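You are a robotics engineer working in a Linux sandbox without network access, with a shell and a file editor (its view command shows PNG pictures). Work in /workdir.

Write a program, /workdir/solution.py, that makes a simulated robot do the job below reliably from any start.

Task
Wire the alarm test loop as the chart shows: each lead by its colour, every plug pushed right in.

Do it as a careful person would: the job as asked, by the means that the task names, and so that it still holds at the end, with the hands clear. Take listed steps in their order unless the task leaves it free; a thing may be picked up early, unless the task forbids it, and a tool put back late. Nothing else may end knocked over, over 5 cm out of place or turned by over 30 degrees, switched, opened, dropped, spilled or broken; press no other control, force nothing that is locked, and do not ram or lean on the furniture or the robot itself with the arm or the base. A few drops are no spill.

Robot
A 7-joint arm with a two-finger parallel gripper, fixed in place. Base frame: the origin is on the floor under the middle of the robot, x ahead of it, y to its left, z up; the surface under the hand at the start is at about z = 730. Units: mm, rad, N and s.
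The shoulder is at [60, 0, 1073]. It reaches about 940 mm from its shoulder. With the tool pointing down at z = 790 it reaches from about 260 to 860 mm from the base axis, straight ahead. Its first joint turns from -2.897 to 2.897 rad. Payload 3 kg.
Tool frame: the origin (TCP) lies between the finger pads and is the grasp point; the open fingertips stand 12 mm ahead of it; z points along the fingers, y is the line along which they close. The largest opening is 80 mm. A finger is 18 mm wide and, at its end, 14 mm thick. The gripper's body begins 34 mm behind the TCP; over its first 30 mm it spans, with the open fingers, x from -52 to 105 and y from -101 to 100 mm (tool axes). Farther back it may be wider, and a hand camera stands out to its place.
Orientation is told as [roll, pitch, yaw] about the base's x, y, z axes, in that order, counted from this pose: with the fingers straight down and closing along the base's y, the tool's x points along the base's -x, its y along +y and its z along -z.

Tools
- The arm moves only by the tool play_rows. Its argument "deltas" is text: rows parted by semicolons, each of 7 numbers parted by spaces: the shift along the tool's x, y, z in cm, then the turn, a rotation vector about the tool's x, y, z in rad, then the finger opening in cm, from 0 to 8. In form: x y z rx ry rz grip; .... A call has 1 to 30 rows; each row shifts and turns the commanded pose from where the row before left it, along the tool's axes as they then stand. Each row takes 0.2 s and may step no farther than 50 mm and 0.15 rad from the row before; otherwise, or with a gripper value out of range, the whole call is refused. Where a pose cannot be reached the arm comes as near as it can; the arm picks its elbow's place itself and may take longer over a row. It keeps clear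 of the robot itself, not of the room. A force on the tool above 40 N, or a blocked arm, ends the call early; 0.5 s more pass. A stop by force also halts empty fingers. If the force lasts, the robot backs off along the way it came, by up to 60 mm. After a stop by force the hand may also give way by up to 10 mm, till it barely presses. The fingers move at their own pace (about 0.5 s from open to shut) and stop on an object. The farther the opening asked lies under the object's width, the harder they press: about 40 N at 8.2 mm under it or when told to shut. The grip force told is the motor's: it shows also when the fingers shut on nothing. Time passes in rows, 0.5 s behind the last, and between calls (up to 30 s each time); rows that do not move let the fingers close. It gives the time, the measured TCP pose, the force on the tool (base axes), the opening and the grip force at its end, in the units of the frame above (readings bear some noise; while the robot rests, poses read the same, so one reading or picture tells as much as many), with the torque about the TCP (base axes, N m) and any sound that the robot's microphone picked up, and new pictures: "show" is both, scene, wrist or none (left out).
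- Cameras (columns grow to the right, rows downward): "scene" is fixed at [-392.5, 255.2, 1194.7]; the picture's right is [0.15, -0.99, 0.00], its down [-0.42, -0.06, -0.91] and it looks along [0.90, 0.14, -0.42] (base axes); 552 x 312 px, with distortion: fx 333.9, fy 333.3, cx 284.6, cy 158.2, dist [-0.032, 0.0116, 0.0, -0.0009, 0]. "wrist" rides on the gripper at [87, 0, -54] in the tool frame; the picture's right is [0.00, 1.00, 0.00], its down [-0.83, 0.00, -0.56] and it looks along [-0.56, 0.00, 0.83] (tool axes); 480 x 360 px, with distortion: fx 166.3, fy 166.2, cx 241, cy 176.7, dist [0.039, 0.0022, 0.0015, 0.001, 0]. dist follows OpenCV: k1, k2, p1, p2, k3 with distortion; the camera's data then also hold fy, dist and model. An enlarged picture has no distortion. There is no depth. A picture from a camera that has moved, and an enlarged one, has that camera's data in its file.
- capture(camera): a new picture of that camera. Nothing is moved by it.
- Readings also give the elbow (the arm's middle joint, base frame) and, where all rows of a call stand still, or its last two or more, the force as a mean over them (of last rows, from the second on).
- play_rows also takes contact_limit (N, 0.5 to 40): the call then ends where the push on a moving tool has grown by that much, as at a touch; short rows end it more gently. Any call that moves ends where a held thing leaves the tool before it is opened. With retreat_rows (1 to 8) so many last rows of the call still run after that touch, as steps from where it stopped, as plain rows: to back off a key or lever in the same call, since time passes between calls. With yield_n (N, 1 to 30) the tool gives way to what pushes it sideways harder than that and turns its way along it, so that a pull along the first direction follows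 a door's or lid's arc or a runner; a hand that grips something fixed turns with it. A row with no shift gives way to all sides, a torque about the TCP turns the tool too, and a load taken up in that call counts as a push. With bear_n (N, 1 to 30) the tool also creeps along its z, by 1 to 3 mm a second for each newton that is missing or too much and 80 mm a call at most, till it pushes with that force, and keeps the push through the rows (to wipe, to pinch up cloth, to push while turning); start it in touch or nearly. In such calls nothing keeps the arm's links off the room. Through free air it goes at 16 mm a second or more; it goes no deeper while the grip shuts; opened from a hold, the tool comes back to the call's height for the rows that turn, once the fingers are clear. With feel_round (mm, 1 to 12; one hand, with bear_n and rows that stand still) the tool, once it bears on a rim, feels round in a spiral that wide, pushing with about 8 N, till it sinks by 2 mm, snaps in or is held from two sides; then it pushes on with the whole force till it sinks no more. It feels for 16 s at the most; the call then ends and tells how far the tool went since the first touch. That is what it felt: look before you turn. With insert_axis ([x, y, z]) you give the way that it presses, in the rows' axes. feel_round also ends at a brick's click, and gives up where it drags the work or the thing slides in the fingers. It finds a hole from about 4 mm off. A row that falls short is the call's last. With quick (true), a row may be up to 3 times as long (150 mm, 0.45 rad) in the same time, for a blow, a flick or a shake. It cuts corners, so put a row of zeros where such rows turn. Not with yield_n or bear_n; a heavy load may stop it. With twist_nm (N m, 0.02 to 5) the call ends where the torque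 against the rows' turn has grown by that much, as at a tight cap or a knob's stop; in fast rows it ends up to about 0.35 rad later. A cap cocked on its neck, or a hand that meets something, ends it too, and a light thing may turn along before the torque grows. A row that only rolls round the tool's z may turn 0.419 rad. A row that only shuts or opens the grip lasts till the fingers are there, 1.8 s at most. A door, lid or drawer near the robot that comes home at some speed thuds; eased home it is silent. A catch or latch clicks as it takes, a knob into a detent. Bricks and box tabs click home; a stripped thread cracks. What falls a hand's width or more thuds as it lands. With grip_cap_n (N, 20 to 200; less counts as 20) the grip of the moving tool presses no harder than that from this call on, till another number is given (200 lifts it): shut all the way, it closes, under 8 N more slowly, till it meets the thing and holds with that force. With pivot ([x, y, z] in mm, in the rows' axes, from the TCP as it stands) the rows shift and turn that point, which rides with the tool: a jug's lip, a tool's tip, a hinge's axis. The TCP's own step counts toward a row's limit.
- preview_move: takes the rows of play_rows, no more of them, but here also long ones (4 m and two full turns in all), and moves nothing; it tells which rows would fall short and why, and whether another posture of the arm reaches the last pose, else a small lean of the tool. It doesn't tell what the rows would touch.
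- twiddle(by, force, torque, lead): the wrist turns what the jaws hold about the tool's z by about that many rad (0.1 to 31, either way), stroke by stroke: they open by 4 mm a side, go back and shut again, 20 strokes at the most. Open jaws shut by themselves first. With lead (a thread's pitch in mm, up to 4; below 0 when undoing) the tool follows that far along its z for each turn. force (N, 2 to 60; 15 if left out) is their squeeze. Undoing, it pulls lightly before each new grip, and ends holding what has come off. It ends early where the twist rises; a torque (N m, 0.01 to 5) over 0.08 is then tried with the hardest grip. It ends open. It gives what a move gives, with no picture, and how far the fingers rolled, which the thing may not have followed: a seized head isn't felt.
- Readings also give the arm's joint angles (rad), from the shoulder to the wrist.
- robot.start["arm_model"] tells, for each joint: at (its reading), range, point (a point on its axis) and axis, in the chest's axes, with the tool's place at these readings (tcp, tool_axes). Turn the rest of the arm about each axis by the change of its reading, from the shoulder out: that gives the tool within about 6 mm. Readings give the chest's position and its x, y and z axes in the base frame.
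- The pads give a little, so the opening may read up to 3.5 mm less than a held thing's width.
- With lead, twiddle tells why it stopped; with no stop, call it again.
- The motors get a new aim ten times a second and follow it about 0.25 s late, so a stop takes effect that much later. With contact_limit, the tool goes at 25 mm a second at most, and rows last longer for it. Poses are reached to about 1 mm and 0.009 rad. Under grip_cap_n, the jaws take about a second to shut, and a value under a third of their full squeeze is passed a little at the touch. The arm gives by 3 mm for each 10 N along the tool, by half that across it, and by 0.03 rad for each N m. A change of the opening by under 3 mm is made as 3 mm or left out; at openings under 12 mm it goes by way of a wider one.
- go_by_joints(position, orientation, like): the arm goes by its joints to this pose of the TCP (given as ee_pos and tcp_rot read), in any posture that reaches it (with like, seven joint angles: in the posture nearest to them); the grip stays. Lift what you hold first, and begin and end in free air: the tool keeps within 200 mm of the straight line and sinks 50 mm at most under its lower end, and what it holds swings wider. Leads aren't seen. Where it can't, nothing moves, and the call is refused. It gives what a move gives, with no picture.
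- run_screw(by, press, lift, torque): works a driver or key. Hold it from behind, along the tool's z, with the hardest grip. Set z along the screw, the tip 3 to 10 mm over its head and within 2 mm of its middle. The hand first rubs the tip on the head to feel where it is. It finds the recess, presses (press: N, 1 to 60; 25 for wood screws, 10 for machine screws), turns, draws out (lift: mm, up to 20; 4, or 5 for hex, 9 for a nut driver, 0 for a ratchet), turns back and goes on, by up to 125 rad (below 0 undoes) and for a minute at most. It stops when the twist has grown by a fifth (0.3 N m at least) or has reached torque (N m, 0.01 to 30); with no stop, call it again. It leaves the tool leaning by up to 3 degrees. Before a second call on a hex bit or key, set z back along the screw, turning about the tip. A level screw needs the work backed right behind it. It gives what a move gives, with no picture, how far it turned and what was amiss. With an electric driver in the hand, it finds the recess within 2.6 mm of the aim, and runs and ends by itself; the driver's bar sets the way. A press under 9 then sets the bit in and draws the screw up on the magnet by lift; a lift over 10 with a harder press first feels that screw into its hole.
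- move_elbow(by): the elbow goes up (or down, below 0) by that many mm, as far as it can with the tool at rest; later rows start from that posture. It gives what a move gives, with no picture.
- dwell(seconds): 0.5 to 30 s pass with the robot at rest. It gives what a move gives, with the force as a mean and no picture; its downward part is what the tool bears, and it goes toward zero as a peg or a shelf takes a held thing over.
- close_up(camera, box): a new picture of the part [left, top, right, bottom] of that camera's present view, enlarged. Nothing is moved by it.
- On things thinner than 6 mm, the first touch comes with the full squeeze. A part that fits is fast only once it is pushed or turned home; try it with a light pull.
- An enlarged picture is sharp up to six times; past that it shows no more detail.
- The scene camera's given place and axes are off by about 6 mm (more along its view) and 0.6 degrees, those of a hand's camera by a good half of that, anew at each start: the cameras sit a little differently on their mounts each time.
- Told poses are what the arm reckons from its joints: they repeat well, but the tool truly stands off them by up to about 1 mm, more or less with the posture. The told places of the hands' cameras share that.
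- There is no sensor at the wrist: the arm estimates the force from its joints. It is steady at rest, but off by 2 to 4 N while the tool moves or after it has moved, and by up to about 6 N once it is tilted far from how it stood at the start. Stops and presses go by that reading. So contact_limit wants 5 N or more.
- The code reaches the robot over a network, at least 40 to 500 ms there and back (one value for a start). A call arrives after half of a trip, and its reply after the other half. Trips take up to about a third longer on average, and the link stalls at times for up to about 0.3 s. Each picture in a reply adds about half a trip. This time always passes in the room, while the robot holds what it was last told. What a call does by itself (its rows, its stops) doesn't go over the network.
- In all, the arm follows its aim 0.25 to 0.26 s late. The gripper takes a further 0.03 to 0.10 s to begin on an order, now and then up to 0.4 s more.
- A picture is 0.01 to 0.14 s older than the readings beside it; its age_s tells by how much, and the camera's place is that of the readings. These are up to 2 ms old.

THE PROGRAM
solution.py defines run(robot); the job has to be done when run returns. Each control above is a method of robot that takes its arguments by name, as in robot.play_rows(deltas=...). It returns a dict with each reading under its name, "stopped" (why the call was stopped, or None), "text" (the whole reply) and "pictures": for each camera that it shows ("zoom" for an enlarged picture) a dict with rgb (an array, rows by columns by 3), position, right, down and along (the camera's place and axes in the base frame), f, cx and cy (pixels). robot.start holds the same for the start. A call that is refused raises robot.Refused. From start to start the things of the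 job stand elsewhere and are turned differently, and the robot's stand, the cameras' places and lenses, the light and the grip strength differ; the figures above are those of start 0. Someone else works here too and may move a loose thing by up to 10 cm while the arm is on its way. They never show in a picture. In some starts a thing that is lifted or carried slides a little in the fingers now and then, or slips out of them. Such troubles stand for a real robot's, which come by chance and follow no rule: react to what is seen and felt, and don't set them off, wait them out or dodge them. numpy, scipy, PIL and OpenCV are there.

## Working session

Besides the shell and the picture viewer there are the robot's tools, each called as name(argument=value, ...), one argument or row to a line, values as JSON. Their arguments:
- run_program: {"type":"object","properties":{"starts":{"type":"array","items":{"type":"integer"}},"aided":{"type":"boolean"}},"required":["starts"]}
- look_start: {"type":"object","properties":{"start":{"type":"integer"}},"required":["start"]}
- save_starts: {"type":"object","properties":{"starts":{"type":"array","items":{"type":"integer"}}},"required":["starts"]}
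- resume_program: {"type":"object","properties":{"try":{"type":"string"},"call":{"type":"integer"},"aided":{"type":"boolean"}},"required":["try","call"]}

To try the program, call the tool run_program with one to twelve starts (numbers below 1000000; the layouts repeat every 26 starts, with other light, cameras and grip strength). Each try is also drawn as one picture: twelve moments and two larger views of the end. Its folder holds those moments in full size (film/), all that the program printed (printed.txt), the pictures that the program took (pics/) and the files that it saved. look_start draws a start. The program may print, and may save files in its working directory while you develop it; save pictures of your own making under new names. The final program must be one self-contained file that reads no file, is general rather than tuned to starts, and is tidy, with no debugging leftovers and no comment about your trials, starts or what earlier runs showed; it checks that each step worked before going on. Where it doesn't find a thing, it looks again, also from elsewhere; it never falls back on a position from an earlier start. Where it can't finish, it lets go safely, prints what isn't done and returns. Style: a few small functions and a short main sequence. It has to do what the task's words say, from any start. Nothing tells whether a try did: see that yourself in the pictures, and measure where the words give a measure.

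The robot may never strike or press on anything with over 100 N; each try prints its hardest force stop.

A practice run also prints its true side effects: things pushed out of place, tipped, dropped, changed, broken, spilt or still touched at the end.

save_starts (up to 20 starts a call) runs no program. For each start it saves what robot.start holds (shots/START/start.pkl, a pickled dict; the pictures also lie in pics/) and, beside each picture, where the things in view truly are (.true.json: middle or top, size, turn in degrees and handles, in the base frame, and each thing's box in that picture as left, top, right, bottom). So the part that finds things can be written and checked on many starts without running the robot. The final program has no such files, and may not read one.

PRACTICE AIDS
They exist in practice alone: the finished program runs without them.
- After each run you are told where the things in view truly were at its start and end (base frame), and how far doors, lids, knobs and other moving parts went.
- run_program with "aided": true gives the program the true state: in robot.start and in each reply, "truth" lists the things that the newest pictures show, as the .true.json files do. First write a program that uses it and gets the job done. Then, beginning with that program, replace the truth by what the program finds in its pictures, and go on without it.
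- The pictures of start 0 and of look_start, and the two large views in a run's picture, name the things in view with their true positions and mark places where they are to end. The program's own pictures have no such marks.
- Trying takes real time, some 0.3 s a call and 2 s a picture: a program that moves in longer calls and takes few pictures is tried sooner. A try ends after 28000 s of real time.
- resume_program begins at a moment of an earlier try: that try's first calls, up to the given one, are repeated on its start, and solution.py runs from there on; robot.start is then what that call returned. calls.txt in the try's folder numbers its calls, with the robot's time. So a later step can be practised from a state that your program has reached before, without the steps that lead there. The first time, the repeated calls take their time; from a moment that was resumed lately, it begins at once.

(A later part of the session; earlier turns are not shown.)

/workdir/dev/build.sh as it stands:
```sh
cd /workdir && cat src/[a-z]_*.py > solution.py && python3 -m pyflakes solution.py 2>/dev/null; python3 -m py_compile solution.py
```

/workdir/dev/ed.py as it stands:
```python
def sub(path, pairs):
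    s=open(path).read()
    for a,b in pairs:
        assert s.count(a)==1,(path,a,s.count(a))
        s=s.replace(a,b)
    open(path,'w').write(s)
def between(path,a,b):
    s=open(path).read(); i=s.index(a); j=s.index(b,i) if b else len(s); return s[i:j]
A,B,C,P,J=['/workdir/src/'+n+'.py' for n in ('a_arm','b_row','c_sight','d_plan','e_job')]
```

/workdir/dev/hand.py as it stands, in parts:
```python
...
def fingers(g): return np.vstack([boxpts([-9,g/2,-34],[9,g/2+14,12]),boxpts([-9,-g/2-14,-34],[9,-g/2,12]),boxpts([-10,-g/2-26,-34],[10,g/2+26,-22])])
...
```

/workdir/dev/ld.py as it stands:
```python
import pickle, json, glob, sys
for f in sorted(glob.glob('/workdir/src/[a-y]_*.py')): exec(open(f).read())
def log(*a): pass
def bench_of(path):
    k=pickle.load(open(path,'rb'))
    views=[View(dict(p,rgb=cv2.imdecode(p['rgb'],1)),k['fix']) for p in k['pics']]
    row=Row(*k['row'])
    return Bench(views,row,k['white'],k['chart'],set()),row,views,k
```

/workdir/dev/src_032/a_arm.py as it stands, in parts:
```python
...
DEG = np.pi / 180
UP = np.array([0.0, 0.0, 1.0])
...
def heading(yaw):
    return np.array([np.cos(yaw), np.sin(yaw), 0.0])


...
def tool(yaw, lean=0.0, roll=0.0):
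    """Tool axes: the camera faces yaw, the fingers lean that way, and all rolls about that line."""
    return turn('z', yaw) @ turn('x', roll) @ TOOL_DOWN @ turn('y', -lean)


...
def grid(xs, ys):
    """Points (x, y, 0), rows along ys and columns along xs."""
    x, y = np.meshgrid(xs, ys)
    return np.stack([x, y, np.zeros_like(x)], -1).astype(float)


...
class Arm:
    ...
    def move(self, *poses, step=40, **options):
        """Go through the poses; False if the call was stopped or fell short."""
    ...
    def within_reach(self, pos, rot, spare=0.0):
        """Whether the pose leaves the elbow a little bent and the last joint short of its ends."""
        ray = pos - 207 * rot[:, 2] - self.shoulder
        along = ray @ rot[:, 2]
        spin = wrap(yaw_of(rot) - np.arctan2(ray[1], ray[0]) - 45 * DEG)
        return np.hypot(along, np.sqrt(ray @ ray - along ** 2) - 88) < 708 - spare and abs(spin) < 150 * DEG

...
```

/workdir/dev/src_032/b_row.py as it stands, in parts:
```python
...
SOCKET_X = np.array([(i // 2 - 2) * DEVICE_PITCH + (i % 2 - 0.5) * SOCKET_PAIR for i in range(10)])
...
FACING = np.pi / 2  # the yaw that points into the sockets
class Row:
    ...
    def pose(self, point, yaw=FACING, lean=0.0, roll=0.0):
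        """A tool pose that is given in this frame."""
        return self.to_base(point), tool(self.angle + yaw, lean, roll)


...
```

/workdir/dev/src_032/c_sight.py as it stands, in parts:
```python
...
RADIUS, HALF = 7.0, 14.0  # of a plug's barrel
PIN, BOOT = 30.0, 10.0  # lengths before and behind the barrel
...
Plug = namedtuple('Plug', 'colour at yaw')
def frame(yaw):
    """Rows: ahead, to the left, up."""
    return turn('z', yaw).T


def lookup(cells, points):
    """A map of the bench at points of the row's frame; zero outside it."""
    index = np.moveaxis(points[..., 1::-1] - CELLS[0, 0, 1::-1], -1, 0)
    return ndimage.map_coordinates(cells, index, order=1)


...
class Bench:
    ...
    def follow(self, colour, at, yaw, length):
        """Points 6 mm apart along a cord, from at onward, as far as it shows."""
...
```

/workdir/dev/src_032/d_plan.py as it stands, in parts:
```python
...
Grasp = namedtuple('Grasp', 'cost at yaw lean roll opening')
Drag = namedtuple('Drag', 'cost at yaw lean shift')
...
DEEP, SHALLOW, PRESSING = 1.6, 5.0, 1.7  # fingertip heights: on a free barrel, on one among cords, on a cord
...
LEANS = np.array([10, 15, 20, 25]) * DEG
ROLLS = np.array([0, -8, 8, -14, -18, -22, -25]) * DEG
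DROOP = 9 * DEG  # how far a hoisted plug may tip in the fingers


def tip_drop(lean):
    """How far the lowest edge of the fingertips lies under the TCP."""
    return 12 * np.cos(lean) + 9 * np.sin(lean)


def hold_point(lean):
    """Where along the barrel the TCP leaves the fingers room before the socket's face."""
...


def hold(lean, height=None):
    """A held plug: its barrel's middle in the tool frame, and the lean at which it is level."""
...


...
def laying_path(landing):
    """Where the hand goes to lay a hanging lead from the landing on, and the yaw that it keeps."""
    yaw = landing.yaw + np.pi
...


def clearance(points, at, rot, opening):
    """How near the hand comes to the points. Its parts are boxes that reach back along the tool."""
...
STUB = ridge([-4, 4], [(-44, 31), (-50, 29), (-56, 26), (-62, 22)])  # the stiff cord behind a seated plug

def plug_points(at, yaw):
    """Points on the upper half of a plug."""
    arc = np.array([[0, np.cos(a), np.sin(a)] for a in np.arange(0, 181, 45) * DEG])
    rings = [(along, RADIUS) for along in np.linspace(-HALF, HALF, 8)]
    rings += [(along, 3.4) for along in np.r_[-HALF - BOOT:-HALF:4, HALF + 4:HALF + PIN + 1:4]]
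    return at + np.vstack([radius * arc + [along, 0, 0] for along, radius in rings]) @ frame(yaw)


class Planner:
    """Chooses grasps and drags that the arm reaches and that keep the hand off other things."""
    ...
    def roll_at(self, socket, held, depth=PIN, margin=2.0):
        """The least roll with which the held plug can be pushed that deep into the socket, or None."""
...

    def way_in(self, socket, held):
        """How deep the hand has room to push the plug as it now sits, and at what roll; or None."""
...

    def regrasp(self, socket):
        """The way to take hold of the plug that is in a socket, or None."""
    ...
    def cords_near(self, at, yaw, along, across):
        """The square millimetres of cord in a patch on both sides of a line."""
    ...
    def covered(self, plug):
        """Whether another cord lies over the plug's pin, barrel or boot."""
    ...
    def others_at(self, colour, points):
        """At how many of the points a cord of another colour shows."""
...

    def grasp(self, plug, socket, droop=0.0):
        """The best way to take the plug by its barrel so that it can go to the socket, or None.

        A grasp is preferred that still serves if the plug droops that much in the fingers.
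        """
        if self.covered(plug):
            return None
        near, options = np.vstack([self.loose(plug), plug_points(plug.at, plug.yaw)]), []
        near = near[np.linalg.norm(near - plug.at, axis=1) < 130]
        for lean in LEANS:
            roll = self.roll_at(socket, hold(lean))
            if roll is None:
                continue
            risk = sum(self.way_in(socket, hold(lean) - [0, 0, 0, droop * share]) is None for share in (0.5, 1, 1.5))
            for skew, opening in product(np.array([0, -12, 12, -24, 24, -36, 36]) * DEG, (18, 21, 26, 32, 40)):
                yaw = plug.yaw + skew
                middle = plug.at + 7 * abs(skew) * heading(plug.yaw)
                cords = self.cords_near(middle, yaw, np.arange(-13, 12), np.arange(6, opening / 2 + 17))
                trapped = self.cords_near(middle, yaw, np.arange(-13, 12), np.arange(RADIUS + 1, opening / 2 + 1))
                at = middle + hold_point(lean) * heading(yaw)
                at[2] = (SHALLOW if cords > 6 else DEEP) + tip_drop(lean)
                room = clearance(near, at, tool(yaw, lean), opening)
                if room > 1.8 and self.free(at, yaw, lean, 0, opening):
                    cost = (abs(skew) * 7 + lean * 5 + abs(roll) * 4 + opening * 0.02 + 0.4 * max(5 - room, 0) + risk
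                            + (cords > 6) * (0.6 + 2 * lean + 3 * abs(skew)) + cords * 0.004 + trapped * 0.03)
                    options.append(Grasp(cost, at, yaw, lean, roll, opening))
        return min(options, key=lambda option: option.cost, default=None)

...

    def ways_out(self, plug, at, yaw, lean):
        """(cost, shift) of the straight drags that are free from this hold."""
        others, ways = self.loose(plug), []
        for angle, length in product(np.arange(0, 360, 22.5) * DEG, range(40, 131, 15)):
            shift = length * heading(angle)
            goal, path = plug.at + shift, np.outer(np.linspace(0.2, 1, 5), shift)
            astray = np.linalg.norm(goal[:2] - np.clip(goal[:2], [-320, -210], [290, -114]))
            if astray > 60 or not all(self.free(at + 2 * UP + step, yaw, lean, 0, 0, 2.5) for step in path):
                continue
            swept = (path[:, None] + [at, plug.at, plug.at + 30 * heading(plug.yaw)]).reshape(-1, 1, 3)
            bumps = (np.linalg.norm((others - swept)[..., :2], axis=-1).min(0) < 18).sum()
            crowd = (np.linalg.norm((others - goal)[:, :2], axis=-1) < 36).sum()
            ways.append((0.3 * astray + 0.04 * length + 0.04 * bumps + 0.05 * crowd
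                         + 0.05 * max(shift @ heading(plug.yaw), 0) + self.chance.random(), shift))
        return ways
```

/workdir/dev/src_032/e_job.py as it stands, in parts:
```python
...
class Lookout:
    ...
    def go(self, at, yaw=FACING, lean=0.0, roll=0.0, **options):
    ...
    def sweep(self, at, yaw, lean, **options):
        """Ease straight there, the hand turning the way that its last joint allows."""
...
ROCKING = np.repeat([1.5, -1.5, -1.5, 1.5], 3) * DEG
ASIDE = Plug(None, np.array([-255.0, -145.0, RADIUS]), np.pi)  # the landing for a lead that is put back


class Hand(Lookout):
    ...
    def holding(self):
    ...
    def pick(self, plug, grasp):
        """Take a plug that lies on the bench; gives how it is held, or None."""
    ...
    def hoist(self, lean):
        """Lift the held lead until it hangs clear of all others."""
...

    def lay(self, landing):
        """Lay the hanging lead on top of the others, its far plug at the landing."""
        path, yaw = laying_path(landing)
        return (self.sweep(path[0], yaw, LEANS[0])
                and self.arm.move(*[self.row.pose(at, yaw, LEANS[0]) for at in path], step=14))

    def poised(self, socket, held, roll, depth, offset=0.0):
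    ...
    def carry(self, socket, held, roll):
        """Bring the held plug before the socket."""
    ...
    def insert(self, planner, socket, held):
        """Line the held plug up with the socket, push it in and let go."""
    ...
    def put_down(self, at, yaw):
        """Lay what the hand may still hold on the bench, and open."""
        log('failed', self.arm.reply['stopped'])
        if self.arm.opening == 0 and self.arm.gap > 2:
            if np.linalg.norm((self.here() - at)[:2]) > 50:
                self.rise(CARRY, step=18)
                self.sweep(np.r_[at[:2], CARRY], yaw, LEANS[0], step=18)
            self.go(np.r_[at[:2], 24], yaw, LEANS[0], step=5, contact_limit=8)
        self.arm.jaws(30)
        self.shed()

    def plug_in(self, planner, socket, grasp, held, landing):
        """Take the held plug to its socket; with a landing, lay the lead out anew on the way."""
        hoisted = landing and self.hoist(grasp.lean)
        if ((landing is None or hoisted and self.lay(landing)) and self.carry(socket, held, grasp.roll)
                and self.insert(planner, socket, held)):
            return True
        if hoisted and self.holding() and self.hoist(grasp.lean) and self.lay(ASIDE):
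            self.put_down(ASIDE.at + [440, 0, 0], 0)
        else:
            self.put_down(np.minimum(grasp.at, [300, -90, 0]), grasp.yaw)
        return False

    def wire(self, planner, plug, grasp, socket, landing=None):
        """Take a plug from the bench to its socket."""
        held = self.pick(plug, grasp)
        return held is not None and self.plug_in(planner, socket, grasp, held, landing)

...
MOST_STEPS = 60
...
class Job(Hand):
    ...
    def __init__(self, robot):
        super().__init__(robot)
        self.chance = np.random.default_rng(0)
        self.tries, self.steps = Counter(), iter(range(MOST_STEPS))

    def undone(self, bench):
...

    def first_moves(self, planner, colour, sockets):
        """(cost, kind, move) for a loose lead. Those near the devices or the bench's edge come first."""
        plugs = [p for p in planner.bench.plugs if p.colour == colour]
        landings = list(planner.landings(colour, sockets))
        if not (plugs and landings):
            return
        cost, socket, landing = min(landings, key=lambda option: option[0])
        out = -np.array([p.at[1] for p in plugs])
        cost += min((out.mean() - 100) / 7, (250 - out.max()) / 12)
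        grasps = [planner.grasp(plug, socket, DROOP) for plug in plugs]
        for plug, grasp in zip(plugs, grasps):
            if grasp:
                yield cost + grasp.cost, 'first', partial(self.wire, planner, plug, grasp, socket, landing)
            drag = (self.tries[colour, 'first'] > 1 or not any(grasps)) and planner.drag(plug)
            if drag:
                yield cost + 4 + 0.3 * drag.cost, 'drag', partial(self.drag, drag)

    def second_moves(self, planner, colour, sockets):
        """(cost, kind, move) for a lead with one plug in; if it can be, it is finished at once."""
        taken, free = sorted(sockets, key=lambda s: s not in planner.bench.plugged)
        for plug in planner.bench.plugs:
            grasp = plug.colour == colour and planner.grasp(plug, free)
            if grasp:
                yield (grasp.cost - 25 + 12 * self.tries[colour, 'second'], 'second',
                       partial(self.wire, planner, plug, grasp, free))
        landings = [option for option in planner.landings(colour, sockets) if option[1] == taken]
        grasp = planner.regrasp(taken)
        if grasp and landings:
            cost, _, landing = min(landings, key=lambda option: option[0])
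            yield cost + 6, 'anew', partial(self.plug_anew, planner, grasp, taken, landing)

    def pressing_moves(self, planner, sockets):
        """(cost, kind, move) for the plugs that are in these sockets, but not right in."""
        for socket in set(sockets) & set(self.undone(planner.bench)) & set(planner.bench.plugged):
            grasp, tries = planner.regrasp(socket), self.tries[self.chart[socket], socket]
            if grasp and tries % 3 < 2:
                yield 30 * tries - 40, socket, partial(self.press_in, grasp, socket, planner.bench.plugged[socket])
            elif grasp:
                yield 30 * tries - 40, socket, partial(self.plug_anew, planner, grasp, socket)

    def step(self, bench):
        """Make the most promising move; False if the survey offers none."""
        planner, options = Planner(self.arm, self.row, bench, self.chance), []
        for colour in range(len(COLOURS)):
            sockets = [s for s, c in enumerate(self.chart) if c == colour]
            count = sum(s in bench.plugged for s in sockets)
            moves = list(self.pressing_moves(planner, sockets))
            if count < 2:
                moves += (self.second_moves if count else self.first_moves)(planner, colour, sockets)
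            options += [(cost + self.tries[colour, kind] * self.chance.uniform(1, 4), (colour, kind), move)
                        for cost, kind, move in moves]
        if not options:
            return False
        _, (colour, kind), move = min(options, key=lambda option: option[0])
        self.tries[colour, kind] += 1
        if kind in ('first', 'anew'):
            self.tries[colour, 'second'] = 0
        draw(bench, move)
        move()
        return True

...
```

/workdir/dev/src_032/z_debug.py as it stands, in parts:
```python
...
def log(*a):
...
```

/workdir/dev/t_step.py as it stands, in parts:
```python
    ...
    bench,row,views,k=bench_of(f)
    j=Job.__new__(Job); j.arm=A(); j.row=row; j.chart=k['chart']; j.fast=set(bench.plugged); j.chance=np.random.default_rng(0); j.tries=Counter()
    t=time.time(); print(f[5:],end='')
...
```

View /workdir/dev/m.png

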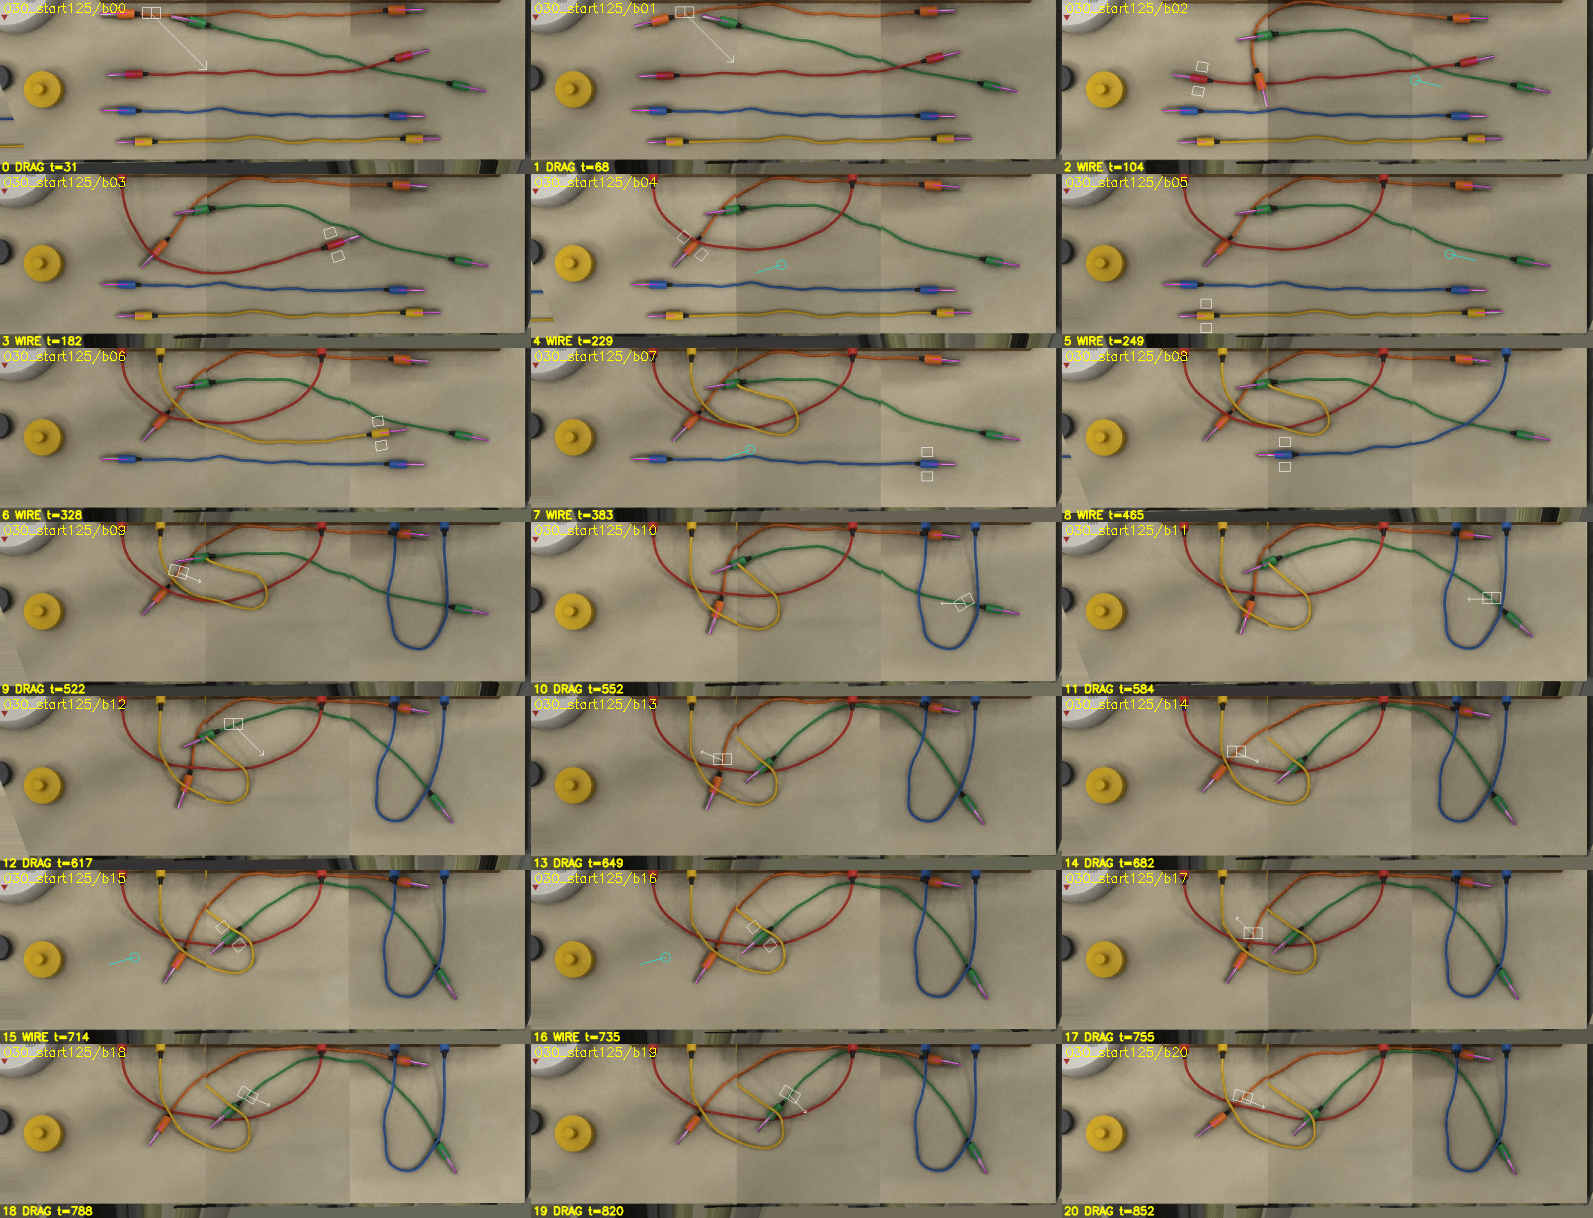

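```bash
cd /workdir && cat > /tmp/e1.py <<'EOF'
exec(open('/workdir/dev/ed.py').read())
sub(P,[
("DROOP = 9 * DEG  # how far a hoisted plug may tip in the fingers\n",
 "DROOP = 9 * DEG  # how far a hoisted plug may tip in the fingers\n"
 "LAID_SPAN = np.array([440.0, 0.0, 0.0])  # from plug to plug of a lead that is laid along the row\n"
 "LAST_RESORT = 40.0  # the cost of a move that disturbs another lead's cord\n"),
('''def plug_points(at, yaw):''','''def cheapest(options):
    """The option whose first entry, its cost, is least; None if there is none."""
    return min(options, key=lambda option: option[0], default=None)


def plug_points(at, yaw):'''),
(between(P,"    def grasp(self, plug","    def ways_out"),
'''    def grips(self, plug, lean, extra):
        """Each Grasp of the barrel that there is room for, the hand facing about as the plug points."""
        near = self.loose()
        near = near[np.linalg.norm(near - plug.at, axis=1) < 130]
        for skew, opening in product(np.array([0, -12, 12, -24, 24, -36, 36]) * DEG, (18, 21, 26, 32, 40)):
            yaw = plug.yaw + skew
            middle = plug.at + 7 * abs(skew) * heading(plug.yaw)
            cords = self.cords_near(middle, yaw, np.arange(-13, 12), np.arange(6, opening / 2 + 17))
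            trapped = self.cords_near(middle, yaw, np.arange(-13, 12), np.arange(RADIUS + 1, opening / 2 + 1))
            at = middle + hold_point(lean) * heading(yaw)
            at[2] = (SHALLOW if cords > 6 else DEEP) + tip_drop(lean)
            room = clearance(near, at, tool(yaw, lean), opening)
            if room > 1.8 and self.free(at, yaw, lean, 0, opening):
                cost = (abs(skew) * 7 + lean * 5 + opening * 0.02 + 0.4 * max(5 - room, 0) + extra
                        + (cords > 6) * (0.6 + 2 * lean + 3 * abs(skew)) + cords * 0.004 + trapped * 0.03)
                yield Grasp(cost, at, yaw, lean, 0.0, opening)

    def grasp(self, plug, socket, droop=0.0):
        """The best way to take the plug by its barrel so that it can go to the socket, or None.

        A grasp is preferred that still serves if the plug droops that much in the fingers.
        """
        options, buried = [], LAST_RESORT * self.covered(plug)
        for lean in LEANS:
            roll = self.roll_at(socket, hold(lean))
            if roll is not None:
                risk = sum(self.way_in(socket, hold(lean) - [0, 0, 0, droop * part]) is None for part in (0.5, 1, 1.5))
                options += [g._replace(roll=roll) for g in self.grips(plug, lean, buried + risk + 4 * abs(roll))]
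        return cheapest(options)

    def any_grasp(self, plug):
        """The best way to take the plug, either way round, when its lead is only to be moved; or None."""
        ways, buried = (plug, plug._replace(yaw=plug.yaw + np.pi)), LAST_RESORT * self.covered(plug)
        return cheapest(grip for way, lean in product(ways, (0.0, LEANS[0])) for grip in self.grips(way, lean, buried))

    def crowding(self, colour, at, yaw):
        """The cost of laying a plug of that colour there, among the other things."""
        others = [plug_points(p.at, p.yaw)[::3] for p in self.bench.plugs if p.colour != colour]
        others = np.vstack([self.fixed[self.fixed[:, 1] < -45], np.full((1, 3), 999), *others])
        room = np.linalg.norm((others - at - 10 * heading(yaw))[:, :2], axis=1).min()
        under = self.others_at(colour, at + grid(np.arange(-24, 31, 2), np.arange(-24, 25, 2)) @ frame(yaw))
        return (0.06 * max(70 - room, 0) + 0.4 * max(42 - room, 0) + 0.007 * under + 0.02 * abs(at[1] + 150)
                + 0.4 * self.chance.random())

    def landings(self, colour, sockets):
        """(cost, socket, Plug): a lead's first socket, and where its far plug may then be laid."""
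        for (socket, side), y, span in product(zip(sockets, (1, -1)), range(-128, -180, -6), (395, 370)):
            ray = np.array([side * np.sqrt(span ** 2 - (y + 38) ** 2), y + 38, 0])
            landing = Plug(colour, ray + [SOCKET_X[socket], -38, RADIUS], np.arctan2(ray[1], ray[0]))
            path, yaw = laying_path(landing)
            if abs(landing.at[0]) < 300 and self.arm.within_reach(*self.row.pose(path[0], yaw, LEANS[0]), 12):
                yield self.crowding(*landing) + 0.06 * (395 - span), socket, landing

    def open_place(self, colour):
        """The landing from which a loose lead is best laid out along the row."""
        places = grid(np.arange(-275, -214, 20), np.arange(-134, -180, -8)).reshape(-1, 3) + RADIUS * UP
        at = min(places, key=lambda p: self.crowding(colour, p, np.pi) + self.crowding(colour, p + LAID_SPAN, 0))
        return Plug(colour, at, np.pi)

    def drag(self, plug):
        """The best way to put the shut fingers on the plug's cord and draw it into the open, or None."""
        stubs = np.vstack([STUB[:0], *(STUB + [SOCKET_X[s], 0, 0] for s in self.bench.plugged)])
        cord = self.bench.follow(plug.colour, plug.at - (HALF + BOOT) * heading(plug.yaw), plug.yaw + np.pi, 150)
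        stances, holds = ((6 * DEG, 7), (14 * DEG, 4), (22 * DEG, 2.5), (22 * DEG, 6)), []
        for (count, point), yaw, (lean, inset) in product(enumerate(cord), np.arange(0, 181, 15) * DEG, stances):
            at = point - (12 * np.sin(lean) - 9 * np.cos(lean) + inset) * heading(yaw)
            at[2] = PRESSING + tip_drop(lean)
            if lookup(self.bench.masks[plug.colour], point[None])[0] > 0.5:
                patch = point + grid(np.arange(-inset - 2, 20 - inset), np.arange(-16, 17)) @ frame(yaw)
                squeeze = max(2 - clearance(stubs, at, tool(yaw, lean), 0), 0)
                cost = (0.5 * count + 3 * lean + abs(yaw - FACING) + (lean > 0.3) * 0.4 * inset
                        + 0.04 * self.others_at(plug.colour, patch) + LAST_RESORT * (squeeze > 0) + squeeze)
                holds.append((cost + self.chance.random(), at, yaw, lean))
        loose = self.loose()
        for cost, at, yaw, lean in sorted(holds, key=lambda hold: hold[0]):
            if self.free(at + 2 * UP, yaw, lean, 0, 0, 2.5) and clearance(loose, at, tool(yaw, lean), 0) > 2:
                way = cheapest(self.ways_out(plug, at, yaw, lean))
                if way:
                    return Drag(cost + way[0], at, yaw, lean, way[1])
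        return None

'''),
])
sub(J,[
("ASIDE = Plug(None, np.array([-255.0, -145.0, RADIUS]), np.pi)  # the landing for a lead that is put back\n",""),
('''    def lay(self, landing):
        """Lay the hanging lead on top of the others, its far plug at the landing."""
        path, yaw = laying_path(landing)
        return (self.sweep(path[0], yaw, LEANS[0])
                and self.arm.move(*[self.row.pose(at, yaw, LEANS[0]) for at in path], step=14))
''','''    def lay(self, landing, turned=0.0):
        """Lay the hanging lead on top of the others, its far plug at the landing; the held one may be turned round."""
        path, yaw = laying_path(landing)
        return (self.sweep(path[0], yaw + turned, LEANS[0])
                and self.arm.move(*[self.row.pose(at, yaw + turned, LEANS[0]) for at in path], step=14))
'''),
("        log('failed', self.arm.reply['stopped'])\n",""),
("np.r_[at[:2], 24], yaw, LEANS[0], step=5","np.r_[at[:2], 21], yaw, LEANS[0], step=5"),
(between(J,"    def plug_in(","    def wire("),
'''    def put_back(self, grasp):
        self.put_down(np.minimum(grasp.at, [300, -90, 0]), grasp.yaw)

    def lay_out(self, planner, colour, grasp, turned=0.0):
        """Hoist the held lead, lay it along the row in the open, and let go."""
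        landing = planner.open_place(colour)
        if self.hoist(grasp.lean) and self.lay(landing, turned):
            self.put_down(landing.at + LAID_SPAN, turned)
        else:
            self.put_back(grasp)

    def shift(self, planner, plug, grasp):
        """Move a loose lead into the open by a grasp that would not serve to plug it in."""
        turned = np.pi * (np.cos(grasp.yaw - plug.yaw) < 0)
        if self.pick(plug._replace(yaw=plug.yaw + turned), grasp) is not None:
            self.lay_out(planner, plug.colour, grasp, turned)

    def plug_in(self, planner, socket, grasp, held, landing):
        """Take the held plug to its socket; with a landing, lay the lead out anew on the way."""
        hoisted = landing and self.hoist(grasp.lean)
        if ((landing is None or hoisted and self.lay(landing)) and self.carry(socket, held, grasp.roll)
                and self.insert(planner, socket, held)):
            return True
        log('failed', self.arm.reply['stopped'])
        if hoisted and self.holding():
            self.lay_out(planner, landing.colour, grasp)
        else:
            self.put_back(grasp)
        return False

'''),
("        self.tries, self.steps = Counter(), iter(range(MOST_STEPS))\n",
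 "        self.tries, self.steps = Counter(), iter(range(MOST_STEPS))\n"
 "        self.freed = None  # the lead that the last move was to bring into the open\n"),
(between(J,"    def first_moves(","    def pressing_moves("),
'''    def first_moves(self, planner, colour, sockets):
        """(cost, kind, move) for a loose lead. Those near the devices or the bench's edge come first."""
        plugs = [p for p in planner.bench.plugs if p.colour == colour]
        landings = list(planner.landings(colour, sockets))
        if not (plugs and landings):
            return
        cost, socket, landing = cheapest(landings)
        out = -np.array([p.at[1] for p in plugs])
        cost += min((out.mean() - 100) / 7, (250 - out.max()) / 12) - 8 * (colour == self.freed)
        grasps = [planner.grasp(plug, socket, DROOP) for plug in plugs]
        stuck = self.tries[colour, 'first'] > 1 or not any(grasp and grasp.cost < 6 for grasp in grasps)
        for plug, grasp in zip(plugs, grasps):
            if grasp:
                yield cost + grasp.cost, 'first', partial(self.wire, planner, plug, grasp, socket, landing)
            grasp, drag = stuck and planner.any_grasp(plug), stuck and planner.drag(plug)
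            if grasp:
                yield cost + 3.5 + grasp.cost, 'shift', partial(self.shift, planner, plug, grasp)
            if drag:
                yield cost + 5 + 0.3 * drag.cost, 'drag', partial(self.drag, drag)

    def second_moves(self, planner, colour, sockets):
        """(cost, kind, move) for a lead with one plug in; if it can be, it is finished at once."""
        taken, free = sorted(sockets, key=lambda s: s not in planner.bench.plugged)
        for plug in planner.bench.plugs:
            grasp = plug.colour == colour and planner.grasp(plug, free)
            if grasp:
                yield (grasp.cost - 25 + 12 * self.tries[colour, 'second'], 'second',
                       partial(self.wire, planner, plug, grasp, free))
        landings = [option for option in planner.landings(colour, sockets) if option[1] == taken]
        grasp = planner.regrasp(taken)
        if grasp and landings:
            cost, _, landing = cheapest(landings)
            yield cost + 6, 'anew', partial(self.plug_anew, planner, grasp, taken, landing)

'''),
("min(options, key=lambda option: option[0])\n        self.tries[colour, kind] += 1\n",
 "cheapest(options)\n        self.tries[colour, kind] += 1\n        self.freed = colour if kind in ('shift', 'drag') else None\n"),
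])
EOF
python3 /tmp/e1.py && sh dev/build.sh; sed -i 's/j.tries=Counter()$/j.tries=Counter(); j.freed=None/' dev/t_step.py; time python3 dev/t_step.py runs/033_start1003/s0[0-9].pkl runs/033_start1003/s11.pkl runs/030_start125/s0[0-9].pkl runs/030_start125/s1[0-5].pkl
```

```text
033_start1003/s00.pkl   drag (np.float64(8.9), 14)
033_start1003/s01.pkl   drag (np.float64(9.9), 6)
033_start1003/s02.pkl   drag (np.float64(3.1), 6)
033_start1003/s03.pkl   wire ('orange', [-71.0, -134.0]) (np.float64(1.4), 10) 4
033_start1003/s04.pkl   shift ('red', [249.0, -97.0]) (np.float64(1.3), 0)
033_start1003/s05.pkl   wire ('yellow', [142.0, -144.0]) (np.float64(2.7), 10) 2
033_start1003/s06.pkl   shift ('red', [250.0, -98.0]) (np.float64(1.5), 0)
033_start1003/s07.pkl   wire ('blue', [-140.0, -136.0]) (np.float64(2.7), 10) 7
033_start1003/s08.pkl   drag (np.float64(5.7), 14)
033_start1003/s09.pkl   wire ('green', [-203.0, -193.0]) (np.float64(3.9), 10) 6 ('green', [-274.0, -152.0])
033_start1003/s11.pkl   press_in (0, 15) 8 1.5046377182006836
030_start125/s00.pkl   drag (np.float64(9.6), 22)
030_start125/s01.pkl   drag (np.float64(9.4), 22)
030_start125/s02.pkl   drag (np.float64(3.3), 14)
030_start125/s03.pkl   wire ('red', [58.0, -118.0]) (np.float64(1.4), 10) 5
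030_start125/s04.pkl   shift ('orange', [-233.0, -123.0]) (np.float64(2.1), 0)
030_start125/s05.pkl   shift ('orange', [-233.0, -123.0]) (np.float64(1.9), 0)
030_start125/s06.pkl   wire ('yellow', [134.0, -142.0]) (np.float64(2.6), 10) 2
030_start125/s07.pkl   drag (np.float64(6.3), 14)
030_start125/s08.pkl   wire ('blue', [-131.0, -178.0]) (np.float64(1.4), 10) 7
030_start125/s09.pkl   drag (np.float64(6.5), 6)
030_start125/s10.pkl   drag (np.float64(3.4), 6)
030_start125/s11.pkl   drag (np.float64(3.4), 6)
030_start125/s12.pkl   drag (np.float64(3.7), 6)
030_start125/s13.pkl   drag (np.float64(3.7), 6)
030_start125/s14.pkl   drag (np.float64(3.2), 6)
030_start125/s15.pkl   drag (np.float64(3.9), 6)
real	1m2.932s
user	1m2.651s
sys	0m0.569s
```

```bash
cd /workdir && sed -i "s/yield cost + 3.5 + grasp.cost, 'shift'/yield cost + 2 + grasp.cost, 'shift'/" src/e_job.py && cat > dev/t_why.py <<'EOF'
exec(open('/workdir/dev/ld.py').read())
import time
class A(Arm):
    def __init__(s): s.shoulder=np.array([60,0,1073.])
colour=int(sys.argv[1])
c=lambda g: g and (round(float(g.cost),1),round(g.yaw/DEG),round(g.lean/DEG))
for f in sys.argv[2:]:
    bench,row,views,k=bench_of(f)
    pl=Planner(A(),row,bench,np.random.default_rng(0))
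    sockets=[s for s,c_ in enumerate(k['chart']) if c_==colour]
    for p in bench.plugs:
        if p.colour!=colour: continue
        t=time.time(); print(f[5:],p.at[:2].round(),round(p.yaw/DEG),'covered',pl.covered(p),'grasp',[c(pl.grasp(p,s)) for s in sockets],'any',c(pl.any_grasp(p)),'drag',c(pl.drag(p)),'%.1fs'%(time.time()-t))
EOF
python3 dev/t_why.py 0 runs/033_start1003/s0[1238].pkl runs/033_start1003/s11.pkl; python3 dev/t_why.py 1 runs/030_start125/s0[27].pkl runs/030_start125/s1[03].pkl;  python3 dev/t_why.py 3 runs/030_start125/s0[29].pkl runs/030_start125/s1[03].pkl; sh dev/build.sh
```

```text
033_start1003/s01.pkl [280. -53.] -18 covered False grasp [None, None] any None drag (10.0, 90, 14) 0.4s
033_start1003/s01.pkl [-168.  -12.] 178 covered False grasp [None, None] any None drag None 0.5s
033_start1003/s02.pkl [ 224. -110.] -70 covered False grasp [(8.2, -46, 10), (8.2, -46, 10)] any (2.8, 122, 0) drag (3.2, 90, 6) 0.4s
033_start1003/s02.pkl [-169.  -20.] -180 covered False grasp [None, None] any None drag (12.1, 90, 22) 0.4s
033_start1003/s03.pkl [ 251. -102.] -46 covered False grasp [None, None] any (1.2, -46, 0) drag (3.2, 90, 6) 0.4s
033_start1003/s03.pkl [-169.  -17.] -180 covered False grasp [None, None] any None drag None 0.5s
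033_start1003/s08.pkl [-170.  -18.] -180 covered False grasp [None, None] any None drag None 0.5s
033_start1003/s08.pkl [248. -91.] -53 covered True grasp [None, None] any (42.1, -53, 0) drag (51.2, 75, 22) 0.5s
033_start1003/s11.pkl [248. -90.] -52 covered True grasp [None, None] any (43.0, 128, 0) drag (50.5, 90, 6) 0.5s
033_start1003/s11.pkl [-170.  -17.] 178 covered False grasp [None, None] any None drag None 0.5s
030_start125/s02.pkl [-170. -137.] -72 covered False grasp [(10.3, -36, 10), (12.8, -36, 20)] any (2.9, 108, 0) drag (3.4, 90, 6) 0.4s
030_start125/s02.pkl [165. -31.] 0 covered False grasp [None, None] any None drag (9.5, 90, 22) 0.4s
030_start125/s07.pkl [170. -20.] -3 covered False grasp [None, None] any None drag (13.1, 90, 22) 0.4s
030_start125/s07.pkl [-234. -124.] -134 covered True grasp [(43.0, -122, 10), (51.1, -158, 20)] any (41.5, 46, 0) drag (6.4, 60, 6) 0.4s
030_start125/s10.pkl [171. -22.] -4 covered False grasp [None, None] any None drag None 0.5s
030_start125/s10.pkl [-189. -146.] -107 covered True grasp [(44.8, -107, 10), (53.9, -131, 20)] any (43.6, -107, 0) drag (4.1, 90, 14) 0.4s
030_start125/s13.pkl [-192. -149.] -109 covered True grasp [(44.8, -109, 10), (53.6, -133, 20)] any (43.6, -109, 0) drag (3.5, 90, 6) 0.4s
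030_start125/s13.pkl [172. -20.] -9 covered False grasp [None, None] any None drag None 0.5s
030_start125/s02.pkl [ 271. -146.] -11 covered False grasp [(1.4, -11, 10), (1.4, -11, 10)] any (0.5, -11, 0) drag (3.1, 90, 6) 0.4s
030_start125/s02.pkl [-164.  -60.] -171 covered False grasp [None, None] any None drag (5.8, 105, 6) 0.4s
030_start125/s09.pkl [ 271. -146.] -10 covered True grasp [(41.4, -10, 10), (41.4, -10, 10)] any (40.5, -10, 0) drag (4.3, 90, 14) 0.4s
030_start125/s09.pkl [-165.  -60.] -171 covered True grasp [None, None] any None drag (4.8, 90, 6) 0.4s
030_start125/s10.pkl [ 270. -146.] -11 covered True grasp [(41.4, -11, 10), (41.4, -11, 10)] any (40.5, -11, 0) drag (4.3, 90, 14) 0.4s
030_start125/s10.pkl [-155.  -69.] -158 covered True grasp [None, None] any (54.1, 58, 10) drag (4.7, 105, 6) 0.4s
030_start125/s13.pkl [ 230. -180.] -55 covered True grasp [(41.4, -55, 10), (41.4, -55, 10)] any (40.5, 125, 0) drag (4.4, 105, 6) 0.4s
030_start125/s13.pkl [-110. -116.] -138 covered True grasp [(45.0, -138, 10), (45.0, -138, 10)] any (43.8, 42, 0) drag (3.5, 60, 14) 0.4s
```

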